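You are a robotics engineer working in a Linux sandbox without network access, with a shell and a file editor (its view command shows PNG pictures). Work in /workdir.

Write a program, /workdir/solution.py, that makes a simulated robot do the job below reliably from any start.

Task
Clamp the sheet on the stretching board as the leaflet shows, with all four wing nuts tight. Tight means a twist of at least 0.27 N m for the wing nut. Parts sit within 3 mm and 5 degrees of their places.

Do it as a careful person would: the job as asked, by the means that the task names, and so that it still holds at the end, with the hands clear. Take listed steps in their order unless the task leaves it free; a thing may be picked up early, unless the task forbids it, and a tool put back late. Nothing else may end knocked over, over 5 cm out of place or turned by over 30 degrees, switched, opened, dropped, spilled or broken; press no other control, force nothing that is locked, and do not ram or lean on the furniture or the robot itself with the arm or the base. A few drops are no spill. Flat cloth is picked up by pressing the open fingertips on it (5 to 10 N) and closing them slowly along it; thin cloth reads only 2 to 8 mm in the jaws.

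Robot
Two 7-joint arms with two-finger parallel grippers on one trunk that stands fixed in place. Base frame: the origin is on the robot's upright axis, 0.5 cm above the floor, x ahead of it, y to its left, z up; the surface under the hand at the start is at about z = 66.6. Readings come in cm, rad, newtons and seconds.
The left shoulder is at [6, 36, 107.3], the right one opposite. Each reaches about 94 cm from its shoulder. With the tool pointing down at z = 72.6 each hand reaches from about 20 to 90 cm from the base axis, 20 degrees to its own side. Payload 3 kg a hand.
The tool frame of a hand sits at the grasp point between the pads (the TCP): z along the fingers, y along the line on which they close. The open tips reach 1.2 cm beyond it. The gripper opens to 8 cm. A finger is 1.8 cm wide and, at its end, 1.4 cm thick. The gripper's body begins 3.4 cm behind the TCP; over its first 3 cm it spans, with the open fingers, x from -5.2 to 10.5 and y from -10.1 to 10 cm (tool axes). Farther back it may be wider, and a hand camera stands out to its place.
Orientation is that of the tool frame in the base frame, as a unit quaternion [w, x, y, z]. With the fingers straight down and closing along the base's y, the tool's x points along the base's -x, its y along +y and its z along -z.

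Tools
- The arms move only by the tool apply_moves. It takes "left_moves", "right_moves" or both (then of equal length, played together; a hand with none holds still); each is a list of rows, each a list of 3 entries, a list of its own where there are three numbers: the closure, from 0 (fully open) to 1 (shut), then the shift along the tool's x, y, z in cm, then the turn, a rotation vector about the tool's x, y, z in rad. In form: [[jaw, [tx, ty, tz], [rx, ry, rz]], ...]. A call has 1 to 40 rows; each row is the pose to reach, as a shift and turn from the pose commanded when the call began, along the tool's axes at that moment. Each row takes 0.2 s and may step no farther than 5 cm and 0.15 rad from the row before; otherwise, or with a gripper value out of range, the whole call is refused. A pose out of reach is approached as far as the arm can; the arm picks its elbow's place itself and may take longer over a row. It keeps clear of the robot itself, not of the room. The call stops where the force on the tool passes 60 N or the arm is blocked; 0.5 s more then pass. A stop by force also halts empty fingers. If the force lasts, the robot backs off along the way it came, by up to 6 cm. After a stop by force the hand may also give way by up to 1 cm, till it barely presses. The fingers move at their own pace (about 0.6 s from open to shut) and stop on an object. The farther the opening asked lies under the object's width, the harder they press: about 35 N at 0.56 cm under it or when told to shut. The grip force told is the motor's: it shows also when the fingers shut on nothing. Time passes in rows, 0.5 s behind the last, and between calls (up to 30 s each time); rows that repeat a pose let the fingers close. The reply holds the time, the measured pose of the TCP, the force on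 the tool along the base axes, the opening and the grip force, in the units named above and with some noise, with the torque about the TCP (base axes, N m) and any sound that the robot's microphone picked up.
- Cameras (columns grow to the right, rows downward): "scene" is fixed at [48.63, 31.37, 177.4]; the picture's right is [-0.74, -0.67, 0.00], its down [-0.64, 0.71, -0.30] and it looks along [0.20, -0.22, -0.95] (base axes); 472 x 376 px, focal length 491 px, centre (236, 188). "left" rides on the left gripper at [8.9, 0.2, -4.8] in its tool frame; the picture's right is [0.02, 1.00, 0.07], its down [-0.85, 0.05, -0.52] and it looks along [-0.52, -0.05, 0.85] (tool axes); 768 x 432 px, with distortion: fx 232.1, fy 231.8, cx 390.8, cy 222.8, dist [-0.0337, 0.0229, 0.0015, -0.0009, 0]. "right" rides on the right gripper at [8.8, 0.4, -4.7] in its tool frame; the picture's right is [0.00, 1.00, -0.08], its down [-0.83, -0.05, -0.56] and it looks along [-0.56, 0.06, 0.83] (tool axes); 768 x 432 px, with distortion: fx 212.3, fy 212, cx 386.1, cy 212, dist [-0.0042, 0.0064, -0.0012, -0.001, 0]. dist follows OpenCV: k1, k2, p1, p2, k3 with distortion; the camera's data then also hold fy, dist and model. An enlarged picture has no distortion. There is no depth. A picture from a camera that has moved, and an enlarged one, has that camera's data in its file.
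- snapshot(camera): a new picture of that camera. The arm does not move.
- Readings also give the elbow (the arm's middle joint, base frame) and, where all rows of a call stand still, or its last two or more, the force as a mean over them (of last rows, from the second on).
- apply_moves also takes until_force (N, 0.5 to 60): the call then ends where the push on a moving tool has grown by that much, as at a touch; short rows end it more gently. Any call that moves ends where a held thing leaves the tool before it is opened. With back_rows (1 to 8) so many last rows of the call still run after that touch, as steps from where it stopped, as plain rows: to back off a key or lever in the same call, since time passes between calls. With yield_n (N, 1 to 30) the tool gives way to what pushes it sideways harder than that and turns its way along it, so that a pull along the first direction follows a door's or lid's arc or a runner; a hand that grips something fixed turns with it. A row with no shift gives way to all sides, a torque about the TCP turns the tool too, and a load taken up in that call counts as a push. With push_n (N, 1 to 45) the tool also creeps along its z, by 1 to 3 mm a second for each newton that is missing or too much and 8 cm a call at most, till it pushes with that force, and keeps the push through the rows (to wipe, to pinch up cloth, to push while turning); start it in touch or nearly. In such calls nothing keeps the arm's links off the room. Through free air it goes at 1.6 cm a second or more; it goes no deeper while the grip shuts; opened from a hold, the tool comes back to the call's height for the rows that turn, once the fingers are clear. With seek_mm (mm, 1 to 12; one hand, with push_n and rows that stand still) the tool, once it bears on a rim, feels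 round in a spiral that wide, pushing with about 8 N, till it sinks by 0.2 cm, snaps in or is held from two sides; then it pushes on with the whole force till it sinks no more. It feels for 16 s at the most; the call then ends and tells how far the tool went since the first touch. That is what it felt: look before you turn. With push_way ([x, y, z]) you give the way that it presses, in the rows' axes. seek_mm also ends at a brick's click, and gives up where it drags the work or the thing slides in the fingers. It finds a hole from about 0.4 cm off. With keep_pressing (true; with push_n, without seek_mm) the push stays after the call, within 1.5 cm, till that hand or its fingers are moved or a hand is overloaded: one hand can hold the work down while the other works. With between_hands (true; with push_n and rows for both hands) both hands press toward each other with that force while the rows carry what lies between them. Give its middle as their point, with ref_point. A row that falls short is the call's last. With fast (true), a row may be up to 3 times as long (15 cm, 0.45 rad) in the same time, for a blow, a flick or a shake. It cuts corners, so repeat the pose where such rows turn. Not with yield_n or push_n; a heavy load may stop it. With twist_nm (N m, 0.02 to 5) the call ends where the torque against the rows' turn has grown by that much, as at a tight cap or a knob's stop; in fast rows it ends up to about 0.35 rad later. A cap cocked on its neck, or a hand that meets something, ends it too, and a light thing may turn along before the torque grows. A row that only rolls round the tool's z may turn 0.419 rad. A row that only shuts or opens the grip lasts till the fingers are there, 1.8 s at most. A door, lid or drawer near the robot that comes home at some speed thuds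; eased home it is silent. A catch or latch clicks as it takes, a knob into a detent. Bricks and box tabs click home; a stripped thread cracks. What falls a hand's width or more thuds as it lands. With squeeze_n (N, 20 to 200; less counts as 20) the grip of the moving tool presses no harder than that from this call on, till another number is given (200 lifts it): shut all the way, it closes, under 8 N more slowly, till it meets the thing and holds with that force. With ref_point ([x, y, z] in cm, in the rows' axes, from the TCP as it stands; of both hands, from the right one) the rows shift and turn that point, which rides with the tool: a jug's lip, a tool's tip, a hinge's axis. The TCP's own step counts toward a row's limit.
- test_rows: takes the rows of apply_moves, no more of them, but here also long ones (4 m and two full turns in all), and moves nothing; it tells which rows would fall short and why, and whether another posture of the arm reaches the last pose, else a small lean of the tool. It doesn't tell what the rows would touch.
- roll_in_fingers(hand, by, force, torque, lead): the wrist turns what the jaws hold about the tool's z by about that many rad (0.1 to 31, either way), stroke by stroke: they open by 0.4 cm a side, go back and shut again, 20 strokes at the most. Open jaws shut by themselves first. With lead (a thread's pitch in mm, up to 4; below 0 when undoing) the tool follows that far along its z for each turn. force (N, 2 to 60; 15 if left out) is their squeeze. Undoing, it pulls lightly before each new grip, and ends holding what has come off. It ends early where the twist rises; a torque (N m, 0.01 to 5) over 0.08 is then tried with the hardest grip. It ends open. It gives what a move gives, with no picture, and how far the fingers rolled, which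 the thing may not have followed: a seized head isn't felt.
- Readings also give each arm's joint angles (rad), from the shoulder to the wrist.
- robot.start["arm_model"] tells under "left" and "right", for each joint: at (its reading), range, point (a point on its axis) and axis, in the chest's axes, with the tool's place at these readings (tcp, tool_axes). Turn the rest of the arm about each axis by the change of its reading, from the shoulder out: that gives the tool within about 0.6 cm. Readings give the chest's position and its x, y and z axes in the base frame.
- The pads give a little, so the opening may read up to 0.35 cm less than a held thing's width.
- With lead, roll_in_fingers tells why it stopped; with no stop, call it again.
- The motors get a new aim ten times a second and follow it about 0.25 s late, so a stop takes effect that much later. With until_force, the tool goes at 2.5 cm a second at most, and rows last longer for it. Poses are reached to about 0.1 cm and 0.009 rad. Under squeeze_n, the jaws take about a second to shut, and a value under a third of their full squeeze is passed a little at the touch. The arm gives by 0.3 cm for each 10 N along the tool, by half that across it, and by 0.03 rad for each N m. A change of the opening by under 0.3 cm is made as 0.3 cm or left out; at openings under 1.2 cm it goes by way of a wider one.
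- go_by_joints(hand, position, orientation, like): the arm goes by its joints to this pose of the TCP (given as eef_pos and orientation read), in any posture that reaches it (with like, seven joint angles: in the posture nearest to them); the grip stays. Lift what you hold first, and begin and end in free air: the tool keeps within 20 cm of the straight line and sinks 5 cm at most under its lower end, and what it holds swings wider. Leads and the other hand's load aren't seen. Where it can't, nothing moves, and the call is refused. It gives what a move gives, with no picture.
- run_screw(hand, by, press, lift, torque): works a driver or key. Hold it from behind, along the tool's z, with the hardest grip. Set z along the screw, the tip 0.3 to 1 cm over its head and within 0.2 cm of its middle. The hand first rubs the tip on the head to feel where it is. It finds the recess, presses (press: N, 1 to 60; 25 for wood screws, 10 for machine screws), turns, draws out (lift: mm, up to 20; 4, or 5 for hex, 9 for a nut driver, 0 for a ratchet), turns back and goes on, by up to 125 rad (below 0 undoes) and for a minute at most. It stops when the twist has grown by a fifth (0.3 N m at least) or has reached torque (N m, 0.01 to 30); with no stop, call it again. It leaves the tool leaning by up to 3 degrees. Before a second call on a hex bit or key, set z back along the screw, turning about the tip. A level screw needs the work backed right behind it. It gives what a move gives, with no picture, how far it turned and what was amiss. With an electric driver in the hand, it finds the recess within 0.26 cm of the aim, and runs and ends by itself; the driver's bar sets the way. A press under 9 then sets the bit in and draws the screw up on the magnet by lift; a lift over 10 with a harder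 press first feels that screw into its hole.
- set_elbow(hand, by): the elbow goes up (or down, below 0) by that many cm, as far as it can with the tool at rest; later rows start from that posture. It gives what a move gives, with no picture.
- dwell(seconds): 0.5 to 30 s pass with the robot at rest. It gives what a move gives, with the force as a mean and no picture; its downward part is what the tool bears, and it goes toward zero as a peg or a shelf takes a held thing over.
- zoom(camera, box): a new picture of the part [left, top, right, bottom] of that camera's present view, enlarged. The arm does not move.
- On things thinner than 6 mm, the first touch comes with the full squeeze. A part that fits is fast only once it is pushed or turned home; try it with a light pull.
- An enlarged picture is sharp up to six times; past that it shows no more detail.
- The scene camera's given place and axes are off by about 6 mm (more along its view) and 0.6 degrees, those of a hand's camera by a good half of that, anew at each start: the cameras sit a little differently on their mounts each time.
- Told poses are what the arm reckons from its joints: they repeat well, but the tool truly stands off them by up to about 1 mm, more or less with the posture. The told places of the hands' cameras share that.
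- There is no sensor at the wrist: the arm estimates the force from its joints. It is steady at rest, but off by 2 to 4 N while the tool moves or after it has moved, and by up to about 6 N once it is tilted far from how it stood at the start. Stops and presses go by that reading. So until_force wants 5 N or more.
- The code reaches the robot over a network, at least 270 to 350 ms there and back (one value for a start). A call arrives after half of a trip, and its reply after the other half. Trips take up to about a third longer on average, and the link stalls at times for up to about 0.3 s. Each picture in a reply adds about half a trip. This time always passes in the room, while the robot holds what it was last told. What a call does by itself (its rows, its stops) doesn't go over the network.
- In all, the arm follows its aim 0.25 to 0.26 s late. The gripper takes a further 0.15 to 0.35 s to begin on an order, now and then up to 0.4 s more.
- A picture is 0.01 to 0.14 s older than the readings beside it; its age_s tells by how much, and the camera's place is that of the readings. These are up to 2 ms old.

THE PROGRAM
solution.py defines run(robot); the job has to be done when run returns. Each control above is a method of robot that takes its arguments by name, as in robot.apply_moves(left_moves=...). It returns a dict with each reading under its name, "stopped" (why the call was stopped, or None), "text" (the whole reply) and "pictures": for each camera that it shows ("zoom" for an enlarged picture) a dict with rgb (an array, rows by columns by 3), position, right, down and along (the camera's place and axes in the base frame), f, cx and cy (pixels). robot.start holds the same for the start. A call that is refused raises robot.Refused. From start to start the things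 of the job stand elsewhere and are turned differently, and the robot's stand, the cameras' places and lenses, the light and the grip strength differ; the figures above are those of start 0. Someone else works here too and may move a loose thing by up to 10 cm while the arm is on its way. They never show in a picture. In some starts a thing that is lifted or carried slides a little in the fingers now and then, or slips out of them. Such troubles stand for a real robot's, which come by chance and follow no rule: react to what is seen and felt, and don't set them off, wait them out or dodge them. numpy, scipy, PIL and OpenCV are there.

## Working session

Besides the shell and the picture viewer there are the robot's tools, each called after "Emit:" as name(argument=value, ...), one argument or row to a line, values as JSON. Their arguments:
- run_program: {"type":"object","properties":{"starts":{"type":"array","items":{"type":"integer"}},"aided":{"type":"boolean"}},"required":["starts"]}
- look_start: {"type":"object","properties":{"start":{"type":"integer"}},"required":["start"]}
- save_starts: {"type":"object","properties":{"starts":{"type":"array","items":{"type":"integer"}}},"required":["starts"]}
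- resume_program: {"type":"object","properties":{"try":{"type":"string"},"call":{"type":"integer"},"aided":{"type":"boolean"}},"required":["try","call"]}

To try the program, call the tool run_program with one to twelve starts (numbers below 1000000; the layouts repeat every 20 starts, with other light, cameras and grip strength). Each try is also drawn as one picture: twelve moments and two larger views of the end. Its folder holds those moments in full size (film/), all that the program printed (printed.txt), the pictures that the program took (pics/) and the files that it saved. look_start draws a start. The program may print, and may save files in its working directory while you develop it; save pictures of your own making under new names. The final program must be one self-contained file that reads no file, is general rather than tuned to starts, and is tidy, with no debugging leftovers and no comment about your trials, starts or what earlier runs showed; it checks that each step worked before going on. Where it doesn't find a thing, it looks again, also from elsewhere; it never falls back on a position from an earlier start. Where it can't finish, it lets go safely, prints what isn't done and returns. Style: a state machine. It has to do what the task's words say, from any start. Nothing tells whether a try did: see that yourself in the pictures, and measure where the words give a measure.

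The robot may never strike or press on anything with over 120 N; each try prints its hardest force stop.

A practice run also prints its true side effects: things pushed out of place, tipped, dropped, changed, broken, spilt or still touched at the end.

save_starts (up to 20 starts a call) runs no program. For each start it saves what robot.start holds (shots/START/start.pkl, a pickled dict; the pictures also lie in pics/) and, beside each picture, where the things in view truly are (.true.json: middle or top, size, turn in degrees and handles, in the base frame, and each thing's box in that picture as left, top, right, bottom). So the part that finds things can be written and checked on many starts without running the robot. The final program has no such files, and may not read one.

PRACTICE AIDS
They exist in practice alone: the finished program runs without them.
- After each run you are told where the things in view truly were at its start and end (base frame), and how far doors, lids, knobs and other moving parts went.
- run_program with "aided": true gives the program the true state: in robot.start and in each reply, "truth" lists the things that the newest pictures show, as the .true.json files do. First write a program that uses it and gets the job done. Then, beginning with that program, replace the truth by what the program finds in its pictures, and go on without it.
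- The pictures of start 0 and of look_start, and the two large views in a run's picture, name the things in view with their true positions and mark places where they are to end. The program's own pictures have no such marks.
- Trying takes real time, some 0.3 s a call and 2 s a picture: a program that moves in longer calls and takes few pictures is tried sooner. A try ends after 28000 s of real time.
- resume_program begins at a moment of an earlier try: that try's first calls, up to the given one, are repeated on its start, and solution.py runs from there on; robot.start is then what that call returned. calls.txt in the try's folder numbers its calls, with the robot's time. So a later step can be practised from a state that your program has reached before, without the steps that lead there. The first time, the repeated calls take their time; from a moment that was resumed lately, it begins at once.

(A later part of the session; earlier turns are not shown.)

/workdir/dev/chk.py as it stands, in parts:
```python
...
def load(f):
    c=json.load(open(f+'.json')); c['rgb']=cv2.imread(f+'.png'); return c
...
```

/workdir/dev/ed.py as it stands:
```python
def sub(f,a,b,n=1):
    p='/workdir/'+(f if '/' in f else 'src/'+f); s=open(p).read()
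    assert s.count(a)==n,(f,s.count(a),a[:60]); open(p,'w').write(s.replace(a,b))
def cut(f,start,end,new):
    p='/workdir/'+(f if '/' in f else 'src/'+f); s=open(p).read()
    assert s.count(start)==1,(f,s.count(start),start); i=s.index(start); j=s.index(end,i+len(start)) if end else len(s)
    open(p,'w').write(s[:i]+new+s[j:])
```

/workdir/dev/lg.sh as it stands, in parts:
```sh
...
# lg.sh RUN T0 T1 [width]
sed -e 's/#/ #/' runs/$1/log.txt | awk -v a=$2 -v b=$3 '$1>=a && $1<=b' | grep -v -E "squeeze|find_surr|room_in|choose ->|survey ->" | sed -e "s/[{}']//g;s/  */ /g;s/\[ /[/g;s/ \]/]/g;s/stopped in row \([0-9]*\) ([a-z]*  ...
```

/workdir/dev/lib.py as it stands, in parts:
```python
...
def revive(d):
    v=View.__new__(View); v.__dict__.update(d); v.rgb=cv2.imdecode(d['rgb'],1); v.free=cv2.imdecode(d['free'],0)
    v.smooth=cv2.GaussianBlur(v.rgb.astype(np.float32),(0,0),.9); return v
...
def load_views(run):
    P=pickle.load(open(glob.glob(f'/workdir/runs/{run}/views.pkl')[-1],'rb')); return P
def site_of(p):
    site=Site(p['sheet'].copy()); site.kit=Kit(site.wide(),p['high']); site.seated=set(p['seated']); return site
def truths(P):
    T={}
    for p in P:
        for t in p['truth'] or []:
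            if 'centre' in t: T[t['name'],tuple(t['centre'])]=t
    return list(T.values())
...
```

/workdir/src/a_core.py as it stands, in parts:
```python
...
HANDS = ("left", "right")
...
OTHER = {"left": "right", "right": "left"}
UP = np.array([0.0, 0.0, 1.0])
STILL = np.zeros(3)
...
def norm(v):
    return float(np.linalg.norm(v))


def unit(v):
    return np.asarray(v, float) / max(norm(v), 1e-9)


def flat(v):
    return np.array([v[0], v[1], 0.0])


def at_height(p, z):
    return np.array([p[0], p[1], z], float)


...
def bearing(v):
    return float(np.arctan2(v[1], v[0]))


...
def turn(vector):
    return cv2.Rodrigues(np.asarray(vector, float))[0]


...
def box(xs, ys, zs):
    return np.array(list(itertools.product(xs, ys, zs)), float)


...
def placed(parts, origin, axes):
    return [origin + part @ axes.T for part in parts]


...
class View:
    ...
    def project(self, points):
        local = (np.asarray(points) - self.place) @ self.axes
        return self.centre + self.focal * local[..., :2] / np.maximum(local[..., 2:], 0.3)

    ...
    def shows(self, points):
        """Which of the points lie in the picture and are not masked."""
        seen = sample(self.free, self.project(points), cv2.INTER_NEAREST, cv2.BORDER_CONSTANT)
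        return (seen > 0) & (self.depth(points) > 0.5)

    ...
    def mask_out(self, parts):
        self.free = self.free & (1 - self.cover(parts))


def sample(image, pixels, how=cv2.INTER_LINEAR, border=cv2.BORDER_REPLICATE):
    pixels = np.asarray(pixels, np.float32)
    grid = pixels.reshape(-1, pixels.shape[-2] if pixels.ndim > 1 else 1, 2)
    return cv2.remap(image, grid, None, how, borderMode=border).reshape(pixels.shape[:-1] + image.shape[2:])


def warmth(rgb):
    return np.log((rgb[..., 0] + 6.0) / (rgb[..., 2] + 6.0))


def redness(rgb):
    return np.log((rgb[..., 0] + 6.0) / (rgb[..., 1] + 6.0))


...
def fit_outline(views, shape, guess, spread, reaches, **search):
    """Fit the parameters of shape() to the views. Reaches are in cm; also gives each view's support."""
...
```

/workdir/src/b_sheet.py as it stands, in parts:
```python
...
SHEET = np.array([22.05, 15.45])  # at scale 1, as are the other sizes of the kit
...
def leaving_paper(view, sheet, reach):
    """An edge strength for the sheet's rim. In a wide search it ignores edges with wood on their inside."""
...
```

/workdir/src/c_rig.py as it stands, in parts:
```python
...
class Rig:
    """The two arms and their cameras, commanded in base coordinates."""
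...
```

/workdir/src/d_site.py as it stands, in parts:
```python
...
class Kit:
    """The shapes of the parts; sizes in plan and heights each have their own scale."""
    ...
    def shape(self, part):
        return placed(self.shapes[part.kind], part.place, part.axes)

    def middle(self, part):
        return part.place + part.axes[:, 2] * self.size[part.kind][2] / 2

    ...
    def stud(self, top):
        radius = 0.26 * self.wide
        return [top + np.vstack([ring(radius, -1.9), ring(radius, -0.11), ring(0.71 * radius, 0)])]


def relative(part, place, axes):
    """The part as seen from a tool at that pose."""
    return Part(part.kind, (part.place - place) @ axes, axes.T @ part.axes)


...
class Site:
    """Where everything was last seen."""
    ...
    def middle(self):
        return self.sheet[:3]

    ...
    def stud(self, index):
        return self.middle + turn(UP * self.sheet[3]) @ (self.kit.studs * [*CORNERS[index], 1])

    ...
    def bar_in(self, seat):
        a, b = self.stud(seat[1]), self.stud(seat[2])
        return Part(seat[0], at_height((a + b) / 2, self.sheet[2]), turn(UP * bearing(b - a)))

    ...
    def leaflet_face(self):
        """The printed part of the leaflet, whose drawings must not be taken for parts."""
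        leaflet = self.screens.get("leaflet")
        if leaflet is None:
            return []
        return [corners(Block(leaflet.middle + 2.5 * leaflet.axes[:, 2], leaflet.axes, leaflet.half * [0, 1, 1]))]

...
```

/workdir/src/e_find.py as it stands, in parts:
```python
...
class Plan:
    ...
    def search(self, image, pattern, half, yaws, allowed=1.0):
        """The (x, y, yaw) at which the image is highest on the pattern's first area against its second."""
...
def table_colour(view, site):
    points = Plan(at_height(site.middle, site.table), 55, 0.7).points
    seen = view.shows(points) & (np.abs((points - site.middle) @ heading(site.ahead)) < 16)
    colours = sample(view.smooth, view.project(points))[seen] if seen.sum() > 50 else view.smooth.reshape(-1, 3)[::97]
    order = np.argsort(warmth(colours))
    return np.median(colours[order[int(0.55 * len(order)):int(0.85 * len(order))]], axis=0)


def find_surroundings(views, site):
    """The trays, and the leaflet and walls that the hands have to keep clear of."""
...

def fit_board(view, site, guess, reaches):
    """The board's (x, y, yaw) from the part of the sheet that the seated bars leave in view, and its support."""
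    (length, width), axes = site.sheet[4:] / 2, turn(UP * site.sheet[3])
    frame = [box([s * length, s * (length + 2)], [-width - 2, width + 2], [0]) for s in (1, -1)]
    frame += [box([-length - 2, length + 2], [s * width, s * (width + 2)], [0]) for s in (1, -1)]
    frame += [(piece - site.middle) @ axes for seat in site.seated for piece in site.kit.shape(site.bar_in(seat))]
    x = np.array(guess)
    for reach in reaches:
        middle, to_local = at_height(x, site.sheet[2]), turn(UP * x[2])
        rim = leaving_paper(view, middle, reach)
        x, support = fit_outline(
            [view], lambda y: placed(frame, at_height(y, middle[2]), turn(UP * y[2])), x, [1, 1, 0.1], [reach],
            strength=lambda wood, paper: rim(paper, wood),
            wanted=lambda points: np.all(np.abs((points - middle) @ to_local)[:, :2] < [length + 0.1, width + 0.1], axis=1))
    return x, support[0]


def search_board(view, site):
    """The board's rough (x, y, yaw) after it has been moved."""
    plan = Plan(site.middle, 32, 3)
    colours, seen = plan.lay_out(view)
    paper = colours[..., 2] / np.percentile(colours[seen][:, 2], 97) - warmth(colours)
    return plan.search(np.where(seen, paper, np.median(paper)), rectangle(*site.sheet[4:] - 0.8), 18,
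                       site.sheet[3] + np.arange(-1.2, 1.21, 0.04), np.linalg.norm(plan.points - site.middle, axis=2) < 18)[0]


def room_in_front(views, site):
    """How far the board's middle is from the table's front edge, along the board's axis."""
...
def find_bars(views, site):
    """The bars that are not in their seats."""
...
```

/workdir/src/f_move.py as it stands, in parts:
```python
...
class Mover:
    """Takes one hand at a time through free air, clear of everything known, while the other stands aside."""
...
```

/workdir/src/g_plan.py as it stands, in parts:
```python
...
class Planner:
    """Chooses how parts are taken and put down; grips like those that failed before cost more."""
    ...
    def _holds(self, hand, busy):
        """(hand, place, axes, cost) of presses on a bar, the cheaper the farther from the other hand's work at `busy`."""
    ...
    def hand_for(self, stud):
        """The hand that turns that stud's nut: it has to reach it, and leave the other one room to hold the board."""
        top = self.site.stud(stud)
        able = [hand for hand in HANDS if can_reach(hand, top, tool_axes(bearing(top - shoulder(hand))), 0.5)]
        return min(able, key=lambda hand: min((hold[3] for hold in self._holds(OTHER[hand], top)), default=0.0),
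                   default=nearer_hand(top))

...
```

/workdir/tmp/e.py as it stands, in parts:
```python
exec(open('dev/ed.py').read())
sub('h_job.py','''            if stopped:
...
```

View /workdir/tmp/m.png

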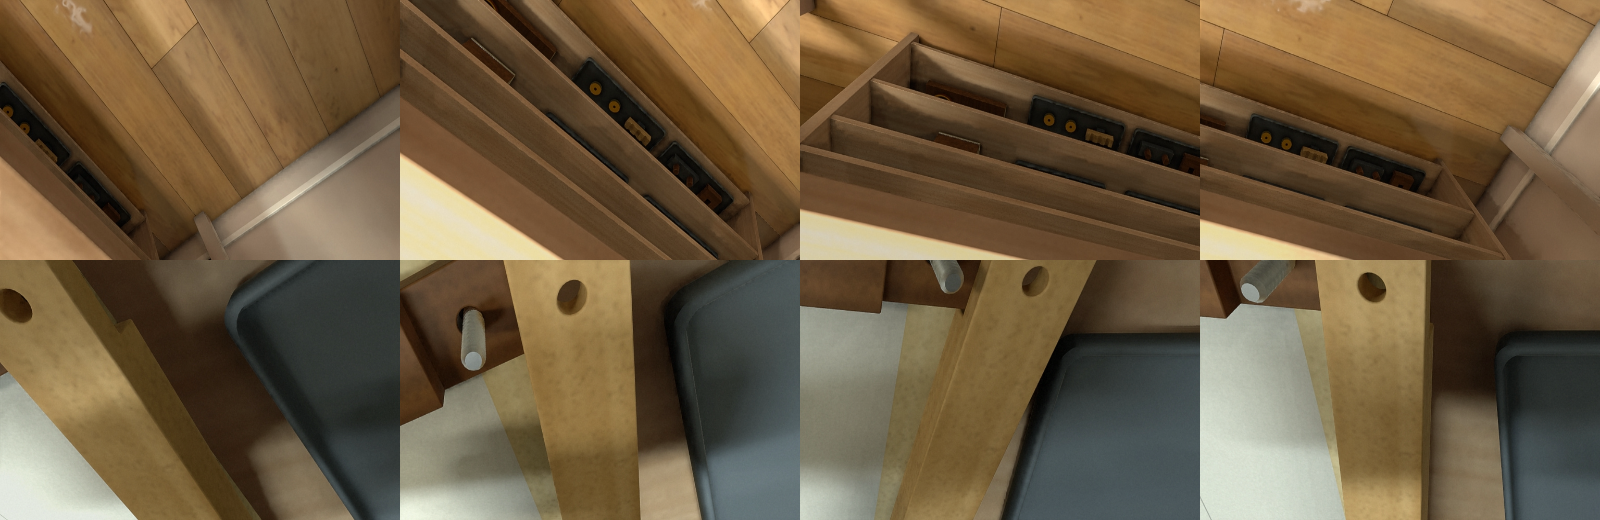

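```bash
cd /workdir && python3 - <<'E'
exec(open('dev/lib.py').read())
import re
for r in sorted(glob.glob('runs/02[2-3]_*')):
    try: A=pickle.load(open(r+'/arm.pkl','rb'))
    except: continue
    L=open(r+'/log.txt').read().split('\n')
    meets=[int(re.search(r'#(\d+)',l).group(1)) for l in L if 'meet' in l and 'TEXT' in l]
    out=[]
    for l in L:
        if 'hold_board ->' in l:
            c=int(re.search(r'#(\d+)',l).group(1))
            last={a[1]:a for a in A if a[0]<=c}
            hh=max(last,key=lambda h:last[h][0])
            d=last[hh][2]-last[OTHER[hh]][2]
            out.append('%s %.0f@%.0f%s'%(hh[0],norm(flat(d)),np.degrees(bearing(d)),'*' if any(c<m<c+60 for m in meets) else ''))
    if out: print(r[5:],out)
E
grep -h "meet" runs/023_start157/log.txt | head -2; grep -h "test" runs/023_*/log.txt | cut -c12-220 | sed 's/[0-9.]\+//g' | sort | uniq -c | sort -rn | head -8
```

```text
022_start135 ['l 25@150', 'l 25@150']
023_start140 ['r 24@-149', 'l 26@139']
023_start141 ['l 28@159', 'r 27@-143', 'l 25@50', 'r 26@-17']
023_start142 ['l 29@172', 'r 32@-117', 'l 31@59', 'r 30@-9']
023_start144 ['l 30@122', 'r 30@-116', 'l 29@68']
023_start145 ['r 27@-140']
023_start148 ['r 31@-117', 'l 31@120', 'r 29@-64', 'l 29@67']
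023_start153 ['l 29@136', 'l 30@130', 'l 30@71', 'r 29@-104']
023_start157 ['r 26@-142', 'l 28@147', 'l 26@38*', 'l 26@39*']
1563.0 #695      TEXT right hand out of reach, approached as far as the arm can: row 1 (row 1: the arm would meet the other arm; short by 0.1 cm and 0.105 rad)
1564.1 #696      TEXT right hand out of reach, approached as far as the arm can: row 1 (row 1: the arm would meet the other arm; short by 0.1 cm and 0.105 rad)
      9       test ['row , , ,  (row : joint  at its end ( is at the shoulder); short by  cm and  rad; another posture of the arm reaches the last pose)']
      6       test ['row , ,  (row : joint  at its end ( is at the shoulder); short by  cm and  rad; another posture of the arm reaches the last pose)']
      4       test ['row , , , , ,  (row : the arm would meet the other arm; short by  cm and  rad; another posture of the arm reaches the last pose)']
      3       test ['row , , , ,  (row : joint  at its end ( is at the shoulder); short by  cm and  rad; another posture of the arm reaches the last pos']
      2       test ['row , , , ,  (row : the arm would meet the other arm; short by  cm and  rad; another posture of the arm reaches the last pose)']
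      2       test ['row ,  (row : joint  at its end ( is at the shoulder); short by  cm and  rad; another posture of the arm reaches the last pose)']
      1       test ['row , , , , ,  (row : joint  at its end ( is at the shoulder); short by  cm and  rad; another posture of the arm reaches the last ']
      1       test ['row , , ,  (row : the arm would meet the other arm; short by  cm and  rad; another posture of the arm reaches the last pose)']
```

```bash
cd /workdir && cat >> dev/lib.py <<'E'
def shot_truth(s):
    import json; T={}
    for f in glob.glob(f'/workdir/shots/{s}/**/*.true.json',recursive=True):
        d=json.load(open(f)); d=d if isinstance(d,list) else d.get('things',d)
        for t in d:
            if 'centre' in t: T[t['name'],tuple(t['centre'])]=t
    return list(T.values())
def shot_site(s):
    T=shot_truth(s); b=[t for t in T if 'board' in t['name']][0]; k=b['size'][0]/26.4; kz=b['size'][2]/4.1
    site=Site(np.r_[b['centre'][:2],b['foot_top_z'][0]+1.75*kz,np.radians(b['yaw']),SHEET*k]); site.kit=Kit(k,kz)
    r=Rig.__new__(Rig); r.would_reach=lambda *a:True; m=Mover(r,site); m.parked=set(HANDS); return site,m,Planner(m)
E
python3 - <<'E'
exec(open('dev/lib.py').read())
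for s in range(20):
    site,m,pl=shot_site(s); out=[]
    for i in range(4):
        h=pl.hand_for(i); H=list(pl._holds(OTHER[h],site.stud(i)))
        if not H: out.append(h[0]+' none'); continue
        b=min(H,key=lambda o:o[3]); d=norm(flat(b[1]-site.stud(i)))
        out.append('%s %.0f/%.0f'%(h[0],d,-b[3]-0.1*d))
    print(s,'k %.2f'%site.kit.wide,site.middle.round(0),out)
E
```

```text
0 k 1.00 [76.  2. 68.] ['l 24/24', 'r 26/26', 'r 20/20', 'l 22/22']
1 k 1.05 [46. 16. 71.] ['r 28/27', 'l 28/28', 'l 28/25', 'r 28/28']
2 k 1.22 [51. 13. 82.] ['r 32/32', 'l 29/26', 'l 32/32', 'r 29/26']
3 k 0.99 [52. -0. 67.] ['r 26/26', 'r 26/26', 'l 26/26', 'l 26/26']
4 k 1.15 [66. 10. 80.] ['r 30/30', 'r 30/30', 'l 30/30', 'l 30/30']
5 k 1.14 [80.  4. 81.] ['r 30/30', 'r 26/26', 'l 30/30', 'l 28/27']
6 k 1.05 [70.  3. 75.] ['r 27/27', 'r 27/27', 'l 27/27', 'l 27/27']
7 k 1.03 [51.  6. 66.] ['l 27/27', 'l 27/27', 'r 27/27', 'r 27/27']
8 k 1.17 [60. -2. 87.] ['r 31/31', 'r 31/31', 'l 31/31', 'l 31/31']
9 k 1.15 [56.  1. 76.] ['r 30/30', 'r 30/30', 'l 30/30', 'l 30/30']
10 k 1.08 [59. 19. 76.] ['l 26/21', 'r 28/28', 'r 26/21', 'l 26/26']
11 k 1.17 [ 60. -10.  84.] ['r 31/30', 'l 31/29', 'l 31/29', 'r 28/28']
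12 k 1.22 [46.  6. 86.] ['l 32/32', 'l 32/32', 'r 32/32', 'r 32/32']
13 k 1.14 [42. 20. 93.] ['l 30/30', 'l 30/30', 'r 30/30', 'r 30/30']
14 k 1.12 [49. -2. 83.] ['r 29/29', 'r 29/29', 'l 29/29', 'l 29/29']
15 k 1.03 [60.  8. 70.] ['l 27/27', 'r 25/25', 'r 27/27', 'l 25/25']
16 k 1.00 [50.  6. 60.] ['l 26/26', 'r 26/26', 'r 26/26', 'l 26/26']
17 k 1.07 [64.  1. 72.] ['r 28/26', 'l 28/28', 'l 26/26', 'r 28/28']
18 k 1.12 [54. -7. 80.] ['l 29/29', 'l 29/29', 'r 29/29', 'r 29/29']
19 k 1.08 [61.  3. 67.] ['l 26/24', 'r 28/28', 'r 26/24', 'l 28/28']
```

```bash
cd /workdir && f(){ sed -e 's/#/ #/' runs/023_start$1/log.txt | grep -v -E "choose ->|fit_board|find_surr|room_in" | grep -m1 -B$3 -A${4:-0} "$2" | sed -e "s/[{}']//g;s/  */ /g;s/\[ /[/g;s/ \]/]/g;s/; the comm.*//" | cut -c1-190; echo; }; f 148 "finger came" 4; f 141 "finger came" 5; f 142 "left the tool" 5; f 148 "left the tool" 5; f 157 "closed on nothing" 5;  f 153 "didn't go onto" 7; f 153 "closed on nothing" 5; grep -h "60 N\|passed" runs/023_*/log.txt | cut -c1-200 | head -5
```

```text
 415.6 #189 measure_stud -> [50.94 -15.72 90.28] off [-0.15 -0.1 -0.1] kz 1.292
 421.5 #191 fit in take shift [-0.01 -0.01 0.] turn [0.01 0. -0.] sup [1.] TRUE [58.4, 23.1, 86.7] y-176.0 t0
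 427.0 #193 l until_force: 7 [51.55, 22.47, 87.72] yaw 0.09 F [0.2, -0.8, -1.2] Mz 0.07 w 4.09 stopped in row 14 (left hand): the force on the tool changed by as much as was a
 428.6 #194 l until_force: 7 [51.54, 22.46, 87.72] yaw 0.09 F [0.1, 0.0, -0.6] Mz 0.01 w 4.09 stopped in row 3 (left hand): the force on the tool changed by as much as was as
 428.6 #194 !! fetch_bar a finger came down on something

 729.7 #302 measure_nut -> nut[31.92 51.29 69.82] x[0.32 -0.95 0.02] z[-0.95 -0.32 0.04] TRUE [31.1, 51.0, 69.8] y-71.0 t90
 729.7 #303 nut_grasp -> grasp left [31.07 51. 70.29] yaw 1.90 pitch 0.00 open 3.1 cost 1.43 
 738.0 #305 fit in take shift [-0.02 0.03 -0.04] turn [0.02 -0.01 0.] sup [1.] TRUE [31.1, 51.0, 69.8] y-71.0 t90
 743.5 #307 l until_force: 7 [31.12, 51.05, 70.89] yaw 1.90 F [-1.0, 0.8, 4.3] Mz -0.05 w 3.08 stopped in row 13 (left hand): the force on the tool changed by as much as was a
 745.3 #308 l until_force: 7 [31.13, 51.06, 70.87] yaw 1.90 F [0.5, 0.6, 4.5] Mz 0.02 w 3.08 stopped in row 4 (left hand): the force on the tool changed by as much as was as
 745.3 #308 !! plan_nut a finger came down on something

 621.0 #297 fit in take shift [0.03 -0.03 -0.29] turn [-0. 0. -0.02] sup [0.95] TRUE [48.1, 13.0, 82.9] y15.0 t90
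 626.7 #299 l until_force: 7 [48.23, 12.34, 83.61] yaw -1.30 F [1.1, -1.5, -0.6] Mz 0.11 w 5.08 stopped in row 16 (left hand): the force on the tool changed by as much as was a
 628.5 #300 l squeeze_n: 25 [48.23, 12.34, 83.61] yaw -1.30 F [1.1, -1.0, -0.9] Mz 0.11 w 3.76 
 630.1 #301 plan_nut -> put_down 
 630.1 #302 put_down -> ([50.91 12.64 84.24], yaw 0.26 pitch -0.38) 
 634.1 #303 l [49.9, 12.55, 88.25] yaw -0.32 F [-0.2, -2.3, -0.9] Mz 0.03 w 2.2 stopped in row 13 (left hand): the held thing left the tool

1731.6 #768 measure_nut -> nut[58.06 -5.52 88.1] x[-0.92 0.24 -0.3] z[0.24 0.97 0.02] TRUE [58.3, -4.5, 88.1] y166.0 t90
1731.6 #769 nut_grasp -> grasp right [58.49 -3.82 88.86] yaw 1.32 pitch 0.75 open 5.0 cost 0.91 
1738.4 #771 fit in take shift [-0.03 0.07 -0.28] turn [0.01 0. 0.01] sup [1.] TRUE [58.3, -4.5, 88.1] y166.0 t90
1744.6 #773 r until_force: 7 [58.46, -3.79, 88.89] yaw 1.32 F [1.5, -1.7, 0.8] Mz 0.02 w 4.9 stopped in row 15 (right hand): the force on the tool changed by as much as was 
1746.6 #774 r squeeze_n: 25 [58.46, -3.8, 88.89] yaw 1.32 F [1.6, -1.9, 0.7] Mz 0.01 w 3.6 
1748.1 #775 r [58.46, -3.82, 91.86] yaw 1.32 F [1.1, -1.2, -0.3] Mz -0.04 w 3.25 stopped in row 3 (right hand): the held thing left the tool

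 136.9 #60 measure_stud -> [75.68 -8.51 74.55] off [0.01 0.07 -0.02] kz 1.101
 143.0 #64 measure_stud -> [76.99 8.68 74.69] off [-0.05 -0.11 0.12] kz 1.101
 147.0 #66 fit in take shift [0.09 0.07 -0.25] turn [0. -0.01 -0.03] sup [0.67] TRUE [64.7, -17.8, 71.4] y-179.0 t0
 152.6 #68 r until_force: 7 [77.15, -2.58, 73.27] yaw 1.52 F [3.2, -1.8, 4.9] Mz 0.02 w 3.81 
 154.2 #69 r squeeze_n: 200 [77.14, -2.5, 73.23] yaw 1.51 F [2.3, -0.6, 4.5] Mz -0.09 w 0.0 
 154.2 #69 !! fetch_bar the jaws closed on nothing

1081.5 #463 l push_n: 20.0, keep_pressing: True [47.25, 14.72, 95.97] yaw -0.77 F [-3.6, 2.9, 18.3] Mz 0.18 w 0.0 
1081.5 #463 hold_board -> None 
1081.5 #464 fit in start_nut shift [0.11 -0.12 -0.29] turn [0.01 0.01 -0.04] sup [0.92] TRUE [68.3, -5.9, 98.1] y43.0 t1
1086.7 #466 r until_force: 7 [68.31, -5.91, 97.96] yaw 2.33 F [1.8, -1.3, -1.0] Mz -0.09 w 3.58 stopped in row 10 (right hand): the force on the tool changed by as much as was 
1089.1 #467 r until_force: 7 [68.31, -5.92, 97.96] yaw 2.33 F [2.2, -1.3, -1.2] Mz -0.07 w 3.58 stopped in row 7 (right hand): the force on the tool changed by as much as was a
1106.7 #468 r push_n: 8, seek_mm: 3 [68.39, -6.12, 97.82] yaw 2.30 F [-1.8, -3.9, 7.6] Mz 0.04 w 3.58 
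1106.7 #468 TEXT the right tool went since the first touch: [0.08, -0.19, -0.11]
1108.8 #469 !! start_nut the nut didnt go onto the stud

1890.3 #781 measure_nut -> nut[30.42 55.42 92.2] x[0.43 -0.85 -0.31] z[-0.89 -0.45 -0.01] TRUE [29.5, 54.9, 92.1] y-63.0 t90
1890.3 #782 nut_grasp -> grasp left [29.18 55.46 92.65] yaw 2.04 pitch 0.00 open 3.5 cost 1.67 
1897.0 #784 fit in take shift [0.01 0.01 0.05] turn [-0.02 -0.01 -0.] sup [0.99] TRUE [29.5, 54.9, 92.1] y-63.0 t90
1903.2 #786 l until_force: 7 [29.21, 55.44, 92.65] yaw 2.04 F [-1.6, 0.0, 0.7] Mz 0.1 w 3.55 stopped in row 16 (left hand): the force on the tool changed by as much as was a
1905.6 #787 l squeeze_n: 25 [29.21, 55.44, 92.65] yaw 2.04 F [-1.0, -0.1, 0.2] Mz 0.07 w 0.0 
1905.6 #787 !! plan_nut the jaws closed on nothing

 884.6 #411       l {'squeeze_n': 25} [39.62, 57.21, 81.44] yaw 1.96 F [0.2, 0.7, 2.8] Mz 0.07 w 3.76 stopped in row 1 (left hand): the force on the tool passed its limit at 60 N (th
 584.8 #265       l {'squeeze_n': 25} [50.6, 44.39, 87.23] yaw -0.12 F [0.6, -1.4, 0.2] Mz -0.07 w 1.08 stopped in row 1 (left hand): the force on the tool passed its limit at 60 N (th
```

```bash
cd /workdir && f(){ sed -e 's/#/ #/' runs/023_start$1/log.txt | grep -v -E "choose ->|fit_board|find_surr|room_in" | grep -m1 -B$3 -A${4:-0} "$2" | sed -e "s/[{}']//g;s/  */ /g;s/\[ /[/g;s/ \]/]/g" | cut -c1-220; echo; }; f 142 "60 N" 4 3; f 148 "60 N" 4 3; grep -c "60 N" runs/02[0-2]_*/log.txt | grep -v ":0"; grep -n "^41[01] \|^ *41[01]:" runs/023_start142/calls.txt | cut -c1-300; echo; for r in runs/023_*; do grep -h "nut_grasp" $r/log.txt | awk '{printf "%s/%s ", $(NF-2),$NF} END{print ""}' | cut -c1-200; done
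```

```text
 870.5 #405 measure_nut -> nut[39.92 55.79 81.04] x[-0.97 -0.23 0.01] z[-0.23 0.97 -0.03] TRUE [39.7, 56.8, 80.9] y-167.0 t90
 870.5 #406 nut_grasp -> grasp left [39.58 57.14 81.45] yaw 1.96 pitch 0.00 open 5.2 cost 1.53 
 877.3 #408 fit in take shift [0.01 0.04 0.02] turn [0. -0.01 -0.] sup [0.93] TRUE [39.7, 56.8, 80.9] y-167.0 t90
 883.2 #410 l until_force: 7 [39.62, 57.22, 81.4] yaw 1.96 F [0.7, -2.8, 4.3] Mz 0.17 w 5.26 
 884.6 #411 l squeeze_n: 25 [39.62, 57.21, 81.44] yaw 1.96 F [0.2, 0.7, 2.8] Mz 0.07 w 3.76 stopped in row 1 (left hand): the force on the tool passed its limit at 60 N (th
 886.2 #412 plan_nut -> put_down 
 886.2 #413 test [row 8, 9, 10, 11, 12 (row 8: joint 7 at its end (1 is at the shoulder); short by 1.5 cm and 2.112 rad; another posture of the arm reaches the last pos]
 886.2 #414 test [row 8, 9, 10, 11 (row 8: joint 7 at its end (1 is at the shoulder); short by 1.3 cm and 1.99 rad; another posture of the arm reaches the last pose)]

 571.0 #259 measure_nut -> nut[50.67 45.49 85.88] x[0.99 -0.11 -0.03] z[-0.11 -0.99 0.04] TRUE [50.6, 44.4, 85.9] y-7.0 t90
 571.0 #260 nut_grasp -> grasp left [50.55 44.41 87.33] yaw -0.11 pitch 0.00 open 3.5 cost 2.16 
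 576.0 #262 fit in take shift [-0.15 0.06 0.16] turn [0.02 -0.01 0.] sup [0.96] TRUE [50.6, 44.4, 85.9] y-7.0 t90
 581.7 #264 l until_force: 7 [50.55, 44.4, 87.04] yaw -0.12 F [-0.5, -2.6, 0.4] Mz 0.0 w 3.56 
 584.8 #265 l squeeze_n: 25 [50.6, 44.39, 87.23] yaw -0.12 F [0.6, -1.4, 0.2] Mz -0.07 w 1.08 stopped in row 1 (left hand): the force on the tool passed its limit at 60 N (th
 586.4 #266 plan_nut -> put_down 
 586.4 #267 put_down -> ([60.16 -1.97 89.49], yaw -1.83 pitch 0.00) 
 596.2 #270 l until_force: 6.0 [60.16, -1.94, 89.48] yaw -1.84 F [-2.1, -1.5, 3.0] Mz 0.05 w 1.08 

410:410 883.2 s apply_moves
411:411 884.6 s apply_moves

4.5/1.00 4.6/-0.16 4.5/2.05 4.5/0.52 4.6/-0.19 4.6/0.56 4.6/0.35 4.6/0.38 4.6/0.10 4.6/0.10 4.6/0.10 4.6/0.10 4.6/0.10 4.6/0.10 4.6/0.10 4.6/0.10 4.6/0.10 4.6/0.10 4.6/0.10 4.6/0.10 4.6/0.10 4.6/0.10 
4.7/0.68 4.7/-0.11 3.1/1.43 3.1/1.31 4.7/0.52 4.7/-0.24 4.7/0.57 4.7/-0.18 3.1/1.42 4.7/0.52 4.7/-0.24 
5.2/1.14 5.2/0.93 5.3/-0.17 5.2/1.53 5.2/0.96 5.3/-0.22 5.3/0.79 5.3/-0.18 5.3/0.58 5.3/-0.21 
4.4/1.20 5.1/-0.14 5.1/0.66 5.1/-0.17 4.9/1.75 5.0/0.53 5.1/-0.11 3.5/1.36 
nut_grasp/None 5.0/0.73 5.0/-0.20 4.9/0.62 5.0/0.79 5.0/0.71 5.0/0.71 5.0/0.71 5.0/0.71 5.0/0.71 5.0/0.71 5.0/0.71 5.0/0.71 5.0/0.71 5.0/0.71 5.0/0.71 5.0/0.71 5.0/0.71 5.0/0.71 5.0/0.71 5.0/0.71 5.0/

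3.5/2.16 5.1/1.17 5.1/0.51 5.1/-0.17 4.9/1.81 5.0/0.54 5.1/-0.24 5.1/-0.24 5.1/-0.24 5.1/-0.24 5.1/-0.24 5.1/0.75 5.1/-0.16 5.1/1.23 5.0/0.91 5.0/0.70 5.1/-0.15 

4.4/1.96 4.9/0.98 3.6/1.26 5.0/1.15 5.0/0.51 5.0/-0.12 4.9/0.55 5.0/-0.22 4.9/1.21 4.9/0.53 5.0/-0.23 3.5/1.67 3.5/1.25 4.9/0.54 
3.0/1.48 4.5/0.55 4.6/-0.16 4.6/-0.16 4.6/-0.16 4.6/-0.16 
3.2/1.38 4.7/0.53 4.8/-0.11 4.8/0.69 4.8/-0.13 4.8/1.00 4.8/-0.18 
```

```bash
cd /workdir && cp -r src tmp/src_023 && grep -n "SHEET =" src/*.py && python3 - <<'E'
exec(open('dev/ed.py').read())
cut('e_find.py','def fit_board(','def search_board(','''def fit_board(view, site, guess, reaches, unsure=None):
    """The board's (x, y, yaw) from the part of the sheet that the seated bars leave in view, and its support.

    Each bar has some play on its studs. The side of the seat `unsure` is left out.
    """
    (length, width), axes = site.sheet[4:] / 2, turn(UP * site.sheet[3])
    margins = [box([s * length, s * (length + 2)], [-width - 2, width + 2], [0]) for s in (1, -1)]
    margins += [box([-length - 2, length + 2], [s * width, s * (width + 2)], [0]) for s in (1, -1)]
    bars = [relative(site.bar_in(seat), site.middle, axes) for seat in site.seated]
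    left_out = STILL if unsure is None else (site.bar_in(unsure).place - site.middle) @ axes

    def frame(y):
        shifted = [bar._replace(place=bar.place + play * unit(bar.place)) for bar, play in zip(bars, y[3:])]
        pieces = margins + [piece for bar in shifted for piece in site.kit.shape(bar)]
        return placed(pieces, at_height(y, site.sheet[2]), turn(UP * y[2]))

    def on_rim(points):
        local = (points - at_height(x, site.sheet[2])) @ turn(UP * x[2])
        sure = local @ left_out <= norm(left_out) * (norm(left_out) - site.kit.bar_width)
        return sure & np.all(np.abs(local[:, :2]) < [length + 0.1, width + 0.1], axis=1)

    x, plays = np.array(guess), np.full(len(bars), 0.1)
    for reach in reaches:
        rim = leaving_paper(view, at_height(x, site.sheet[2]), reach)
        x, support = fit_outline([view], frame, [*x[:3], *plays], [1, 1, 0.1] + [0.04] * len(bars), [reach],
                                 strength=lambda wood, paper: rim(paper, wood), wanted=on_rim)
        plays = np.clip(x[3:], -0.2, 0.3)
    return x[:3], support[0]


''')
E
cat > tmp/t.py <<'E'
exec(open('dev/lib.py').read())
for r in sorted(glob.glob('runs/023_*')):
    P=load_views(r[5:]); out=[]
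    for p in P:
        if p['by'][-1]=='look_from' and 'track_board' in p['by'] and p['seated']:
            b=[t for t in p['truth'] if 'board' in t['name']]
            site=site_of(p); v=revive(p['view'])
            x,s=max((fit_board(v,site,site.sheet[[0,1,3]],R) for R in ((0.35,0.2,0.12),(1.5,.8,.35,.2,.12))),key=lambda f:f[1])
            out.append('%d:%.2f(%.2f)'%(len(p['seated']),s,norm(x[:2]-b[0]['centre'][:2]) if b else -1))
            if len(out)>12: break
    print(r[-3:],*out)
E
time python3 tmp/t.py
```

```text
src/b_sheet.py:5:SHEET = np.array([22.05, 15.45])  # at scale 1, as are the other sizes of the kit
140 1:1.00(0.01) 1:1.00(0.08) 2:1.00(0.11) 2:1.00(0.12) 3:1.00(0.04) 3:1.00(0.03) 4:1.00(0.37) 4:0.99(0.34) 4:1.00(0.34) 3:1.00(0.06) 3:1.00(0.03) 4:1.00(0.12) 4:1.00(0.13)
141 1:1.00(0.05) 1:1.00(0.08) 2:1.00(0.06) 2:1.00(0.06) 3:1.00(0.03) 3:1.00(0.05) 4:1.00(0.02) 4:1.00(0.02) 4:1.00(0.04) 4:1.00(0.04) 4:1.00(0.07) 4:1.00(0.08)
142 1:1.00(0.05) 1:1.00(0.03) 2:1.00(0.07) 2:1.00(0.06) 3:1.00(0.05) 3:1.00(0.06) 4:0.88(0.14) 4:0.80(0.51) 4:0.80(0.50) 4:0.85(0.56) 4:0.85(0.52) 4:0.92(0.49)
144 1:1.00(0.06) 1:1.00(0.02) 2:1.00(0.05) 2:1.00(0.02) 3:1.00(0.00) 3:1.00(0.04) 4:1.00(0.03) 4:1.00(0.06) 4:1.00(0.05) 4:1.00(0.02) 4:1.00(0.08) 4:1.00(0.03) 4:1.00(0.10)
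145 1:0.92(0.05) 1:0.97(0.11) 1:1.00(0.06) 2:1.00(0.09) 2:1.00(0.09) 3:1.00(0.08) 3:0.93(0.08) 4:0.97(0.17) 4:0.94(0.18) 4:1.00(0.18) 4:1.00(0.09) 4:0.99(0.06) 4:1.00(0.15)
146 1:0.99(0.06) 1:1.00(0.07) 2:1.00(0.06) 1:0.79(0.30) 1:0.97(0.78) 1:0.87(0.81) 1:0.97(0.80) 1:0.87(0.81) 1:0.98(0.77) 1:0.96(0.76) 1:0.84(0.81) 1:0.97(0.79) 1:0.84(0.80)
148 1:1.00(0.03) 1:1.00(0.05) 2:1.00(0.10) 2:1.00(0.10) 3:1.00(0.10) 3:1.00(0.11) 3:1.00(0.11) 3:1.00(0.10) 4:1.00(0.07) 4:1.00(0.08) 4:1.00(0.16) 4:1.00(0.15) 4:1.00(0.14)
151 1:1.00(0.05) 1:1.00(0.06) 2:1.00(0.10) 1:0.84(0.67) 1:0.99(0.70) 1:0.87(0.68) 1:0.98(0.69) 1:0.88(0.70) 1:0.99(0.70) 1:0.88(0.08) 1:0.99(0.67) 1:0.94(0.18) 1:0.99(0.70)
153 1:1.00(0.06) 1:1.00(0.03) 2:1.00(0.03) 2:1.00(0.08) 3:1.00(0.04) 3:1.00(0.01) 3:1.00(0.02) 3:1.00(0.01) 3:1.00(0.12) 3:1.00(0.11) 3:0.04(21.25) 3:0.10(21.79) 3:0.54(3.11)
156 1:0.81(0.07) 1:1.00(0.06) 1:1.00(0.05) 2:1.00(0.04) 2:1.00(0.03) 3:1.00(0.06) 3:1.00(0.03) 4:0.86(0.08) 4:0.90(0.39) 4:0.92(0.38) 4:0.91(0.39) 4:0.89(0.39) 4:0.92(0.35)
157 1:1.00(0.04) 1:1.00(0.04) 2:1.00(0.09) 2:1.00(0.05) 3:1.00(0.10) 3:1.00(0.10) 4:0.89(0.18) 3:0.92(0.04) 3:0.92(0.06) 4:0.90(0.17) 4:0.93(0.44) 4:0.92(0.41) 4:0.94(0.39)
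159 1:1.00(0.03) 1:0.99(0.04) 2:0.99(0.04) 1:0.97(0.80) 1:0.97(0.77) 1:0.08(13.34) 1:0.10(13.62) 1:0.07(13.40) 1:0.07(13.43) 1:0.08(13.36) 1:0.10(13.36) 1:0.09(13.41) 1:0.10(13.57)
real	0m14.412s
user	0m14.021s
sys	0m0.303s
```

```bash
cd /workdir && python3 - <<'E'
exec(open('dev/ed.py').read())
sub('e_find.py','''        shifted = [bar._replace(place=bar.place + play * unit(bar.place)) for bar, play in zip(bars, y[3:])]
''','''        plays = 0.08 + 0.2 * np.tanh(y[3:])
        shifted = [bar._replace(place=bar.place + play * unit(bar.place)) for bar, play in zip(bars, plays)]
''')
sub('e_find.py','''    x, plays = np.array(guess), np.full(len(bars), 0.1)
''','''    x = np.append(guess, np.zeros(len(bars)))
''')
sub('e_find.py','''frame, [*x[:3], *plays], [1, 1, 0.1] + [0.04] * len(bars), [reach],''','''frame, x, [1, 1, 0.1] + [0.2] * len(bars), [reach],''')
sub('e_find.py','''        plays = np.clip(x[3:], -0.2, 0.3)
''','')
E
python3 tmp/t.py | grep -E "^(140|142|145|146|156|148)"
cat > tmp/t2.py <<'E'
exec(open('dev/lib.py').read())
import pickle
# all survey sets: bars found, with supports and top-face colour statistics
fp=fit_part; LOG=[]
def fit_part(views,kit,part,*a,**k):
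    r=fp(views,kit,part,*a,**k); LOG.append((r,views)); return r
def top_stats(view,kit,bar):
    L,W,H=kit.size[bar.kind]
    spots=box(np.linspace(-1,1,20)*(L/2-W-0.3),np.array([-.35,0,.35])*W,[H])
    P=bar.place+spots@bar.axes.T; c=sample(view.smooth,view.project(P))[view.shows(P)]
    return c
for r in sorted(glob.glob('runs/02[13]_*')):
    P=load_views(r[5:]); S=[p for p in P if 'survey_views' in p['by']]
    for n in range(0,min(len(S),16)-7,8):
        G=S[n:n+8]; site=site_of(G[-1]); V=[revive(p['view']) for p in G]
        if len(site.seated)==4: continue
        site.trays,site.screens=find_surroundings(V,site); site.room=room_in_front(V,site)
        for v in V: v.mask_out(site.leaflet_face())
        LOG.clear(); B=find_bars(V,site); T=[t for t in truths(G) if t['name'].endswith('bar')]; out=[]
        for b in B:
            (bb,sup),views=[l for l in LOG if l[0][0] is b][0]
            e=min(norm(site.kit.middle(b)-t['centre']) for t in T); c=top_stats(views[0],site.kit,b); tb=table_colour(views[0],site)
            out.append('%s%s %s r%.2f w%.2f'%(b.kind[0],'!%.1f'%e if e>.7 else '',np.round(sorted(sup)[::-1],2),np.median(redness(c))-redness(tb),np.median(warmth(c))-warmth(tb)))
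        print(r[5:],n,len(site.seated),*out,sep='|')
E
time python3 tmp/t2.py | sed 's/ \+/ /g;s/0\././g'
```

```text
140 1:1.00(0.01) 1:1.00(0.08) 2:1.00(0.11) 2:1.00(0.12) 3:1.00(0.04) 3:1.00(0.03) 4:0.71(0.21) 4:0.71(0.54) 4:0.72(0.18) 3:1.00(0.06) 3:1.00(0.03) 4:1.00(0.11) 4:1.00(0.13)
142 1:1.00(0.05) 1:1.00(0.03) 2:1.00(0.07) 2:1.00(0.06) 3:1.00(0.05) 3:1.00(0.06) 4:0.87(0.12) 4:0.74(0.24) 4:0.74(0.18) 4:0.74(0.27) 4:0.75(0.26) 4:0.74(0.27)
145 1:0.92(0.05) 1:0.97(0.11) 1:1.00(0.06) 2:1.00(0.09) 2:1.00(0.09) 3:1.00(0.08) 3:0.93(0.08) 4:0.97(0.17) 4:0.93(0.18) 4:1.00(0.18) 4:1.00(0.09) 4:0.99(0.06) 4:0.99(0.14)
146 1:0.99(0.06) 1:1.00(0.07) 2:1.00(0.06) 1:0.80(0.19) 1:0.97(0.78) 1:0.88(0.81) 1:0.96(0.80) 1:0.87(0.81) 1:0.99(0.77) 1:0.97(0.76) 1:0.84(0.81) 1:0.97(0.78) 1:0.84(0.80)
148 1:1.00(0.03) 1:1.00(0.05) 2:1.00(0.10) 2:1.00(0.10) 3:1.00(0.09) 3:1.00(0.11) 3:1.00(0.11) 3:1.00(0.10) 4:1.00(0.07) 4:1.00(0.08) 4:1.00(0.15) 4:1.00(0.15) 4:1.00(0.14)
156 1:0.81(0.07) 1:1.00(0.06) 1:1.00(0.05) 2:1.00(0.04) 2:1.00(0.03) 3:1.00(0.06) 3:1.00(0.03) 4:0.86(0.07) 4:0.76(0.25) 4:0.74(0.23) 4:0.74(0.27) 4:0.76(0.17) 4:0.77(0.12)
021_start120|0|0|s [1. 1. 1.] r.28 w.21|l [1. 1. 1.] r.09 w.09|l [1. 1. 1.] r.18 w.22|s [1. 1. 1.] r.31 w.25
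021_start120|8|0|s [1. 1. 1.] r.29 w.25|l [1. .99 .99] r.15 w.16|l [1. 1. .99] r.14 w.12|s [1. 1. 1.] r.28 w.19
021_start123|0|0|l [1. 1. 1.] r.04 w.16|s [1. 1. 1.] r.16 w.26|l [1. 1. .79] r.04 w.13|s [.99 .98 .95] r.14 w.21
021_start123|8|1|l [1. 1. .99] r.03 w.12|s [1. 1. .91] r.14 w.22|l [1. 1. 1.] r.04 w.15|s!29.2 [.63 .61] r.20 w.41
021_start125|0|0|l [1. 1. 1.] r.15 w.23|s [1. 1. .99] r.29 w.28|s [1. 1. 1.] r.33 w.41|l [1. 1. .99] r.14 w.21|s!9.4 [.97 .91 .52] r.01 w-.02
021_start125|8|0|l [1. 1. .99] r.15 w.25|s [1. 1. 1.] r.35 w.48|l [1. 1. 1.] r.14 w.21|s [1. 1. .99] r.33 w.40
021_start127|0|0|l [1. 1. .99] r.00 w.31|s [1. 1. .99] r.15 w.51|l [1. 1. 1.] r.00 w.33|s [1. 1. 1.] r.09 w.33
021_start129|0|0|s [1. 1. 1.] r.25 w.37|l [1. 1. 1.] r.11 w.26|l [1. .99 .61] r.13 w.25|s [1. 1. .99] r.29 w.46
021_start129|8|0|s [1. 1. 1.] r.27 w.52|l [1. 1. 1.] r.12 w.27|l [1. .99 .85] r.13 w.26|s [1. 1. 1.] r.31 w.55
021_start130|0|0|s [1. 1. 1.] r.26 w.35|l [1. 1. .99] r.11 w.19|l [1. 1. .98] r.12 w.17|s [1. .99 .95] r.29 w.42
021_start130|8|1|l [1. .99 .94] r.11 w.19|s [.88 .86 .85] r.26 w.37|l [1. .99 .99] r.13 w.21
021_start135|0|0|l [1. 1. 1.] r.11 w.08|s [1. 1. .91] r.28 w.26|l [1. 1. 1.] r.13 w.17|s [1. 1. 1.] r.27 w.24
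021_start135|8|1|l [1. 1. 1.] r.11 w.12|s [1. 1. .93] r.30 w.32|l [1. 1. 1.] r.13 w.21
021_start139|0|0|l [1. 1. .94] r.05 w.16|s [1. 1. .98] r.19 w.35|l [1. 1. .98] r.06 w.18|s [1. 1. .97] r.17 w.22
021_start139|8|3|l [1. .97 .94] r.05 w.17
023_start140|0|0|s [1. 1. 1.] r.26 w.33|l [1. 1. .99] r.10 w.18|l [1. 1. .98] r.11 w.21|s [1. 1. 1.] r.24 w.32
023_start140|8|0|s [1. 1. .99] r.27 w.37|l [1. 1. .95] r.10 w.19|l [1. 1. .99] r.07 w.07|s [1. 1. 1.] r.22 w.26
023_start141|0|0|l [1. 1. .99] r.08 w.04|s [1. 1. .99] r.26 w.18|l [1. 1. 1.] r.15 w.10|s [1. 1. .99] r.25 w.07
023_start142|0|0|l [1. 1. 1.] r.09 w.16|s [1. 1. 1.] r.22 w.27|l [1. 1. 1.] r.11 w.24|s [1. 1. .99] r.26 w.43
023_start144|0|0|l [1. .98 .98] r.08 w.20|s [1. .99 .99] r.22 w.33|l [1. 1. 1.] r.10 w.22|s [1. 1. 1.] r.33 w.50
023_start145|0|0|l [1. 1. 1.] r.03 w.23|s [1. 1. 1.] r.13 w.29|s [1. 1. 1.] r.20 w.54|l [1. 1. .99] r.03 w.27
023_start145|8|0|l [1. 1. 1.] r.03 w.23|s [1. 1. 1.] r.19 w.48|l [1. 1. .93] r.02 w.25|s [1. 1. 1.] r.20 w.54
023_start146|0|0|l [.99 .99 .95] r-.03 w.36|s [1. .97 .91] r.22 w.60|l [1. 1. .9] r.04 w.35|s [1. 1. 1.] r.22 w.72
023_start146|8|1|l [1. 1. .91] r.03 w.33|l [1. .99 .94] r-.02 w.36
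023_start148|0|0|s [1. 1. .98] r.22 w.29|l [1. .99 .96] r.09 w.11|l [1. .98 .93] r.10 w.14|s [1. 1. .99] r.28 w.47
023_start148|8|3|l [1. 1. .99] r.09 w.10
023_start151|0|0|l [1. 1. .96] r.17 w.35|s [1. 1. 1.] r.37 w.56|l [1. .97 .95] r.16 w.32|s [1. 1. .99] r.32 w.41
023_start151|8|1|l [1. 1. 1.] r.17 w.34|l [1. 1. .99] r.17 w.32
023_start153|0|0|l [1. 1. .98] r.13 w.21|s [1. 1. 1.] r.27 w.32|l [1. .98 .88] r.15 w.20|s [1. 1. 1.] r.31 w.31
023_start153|8|3|l [1. 1. 1.] r.13 w.19
023_start156|0|0|l [1. 1. 1.] r.04 w.18|s [1. 1. .98] r.15 w.27|l [1. 1. 1.] r.02 w.15|s [1. 1. .99] r.21 w.45
023_start156|8|0|l [1. 1. .99] r.03 w.17|s [1. 1. 1.] r.17 w.32|l [1. 1. .99] r.01 w.13|s [1. 1. 1.] r.17 w.37
023_start157|0|0|l [1. 1. 1.] r.02 w.15|s [1. 1. 1.] r.12 w.25|l [1. 1. 1.] r.03 w.21|s [1. 1. 1.] r.13 w.24|s!21.4 [.69 .64 .55] r-.08 w-.06
023_start157|8|0|l [1. 1. 1.] r.01 w.16|s [1. 1. 1.] r.13 w.28|l [1. 1. 1.] r.03 w.23|s [1. 1. 1.] r.11 w.20
023_start159|0|0|l [1. 1. 1.] r.04 w-.00|s [1. 1. 1.] r.20 w.15|l [1. 1. 1.] r.08 w.06|s [1. 1. 1.] r.17 w.07
023_start159|8|1|l [1. 1. 1.] r.05 w.00|l [1. 1. 1.] r.09 w.06|s [1. 1. .99] r.20 w.16
real	0m58.389s
user	0m58.310s
sys	0m1.123s
```

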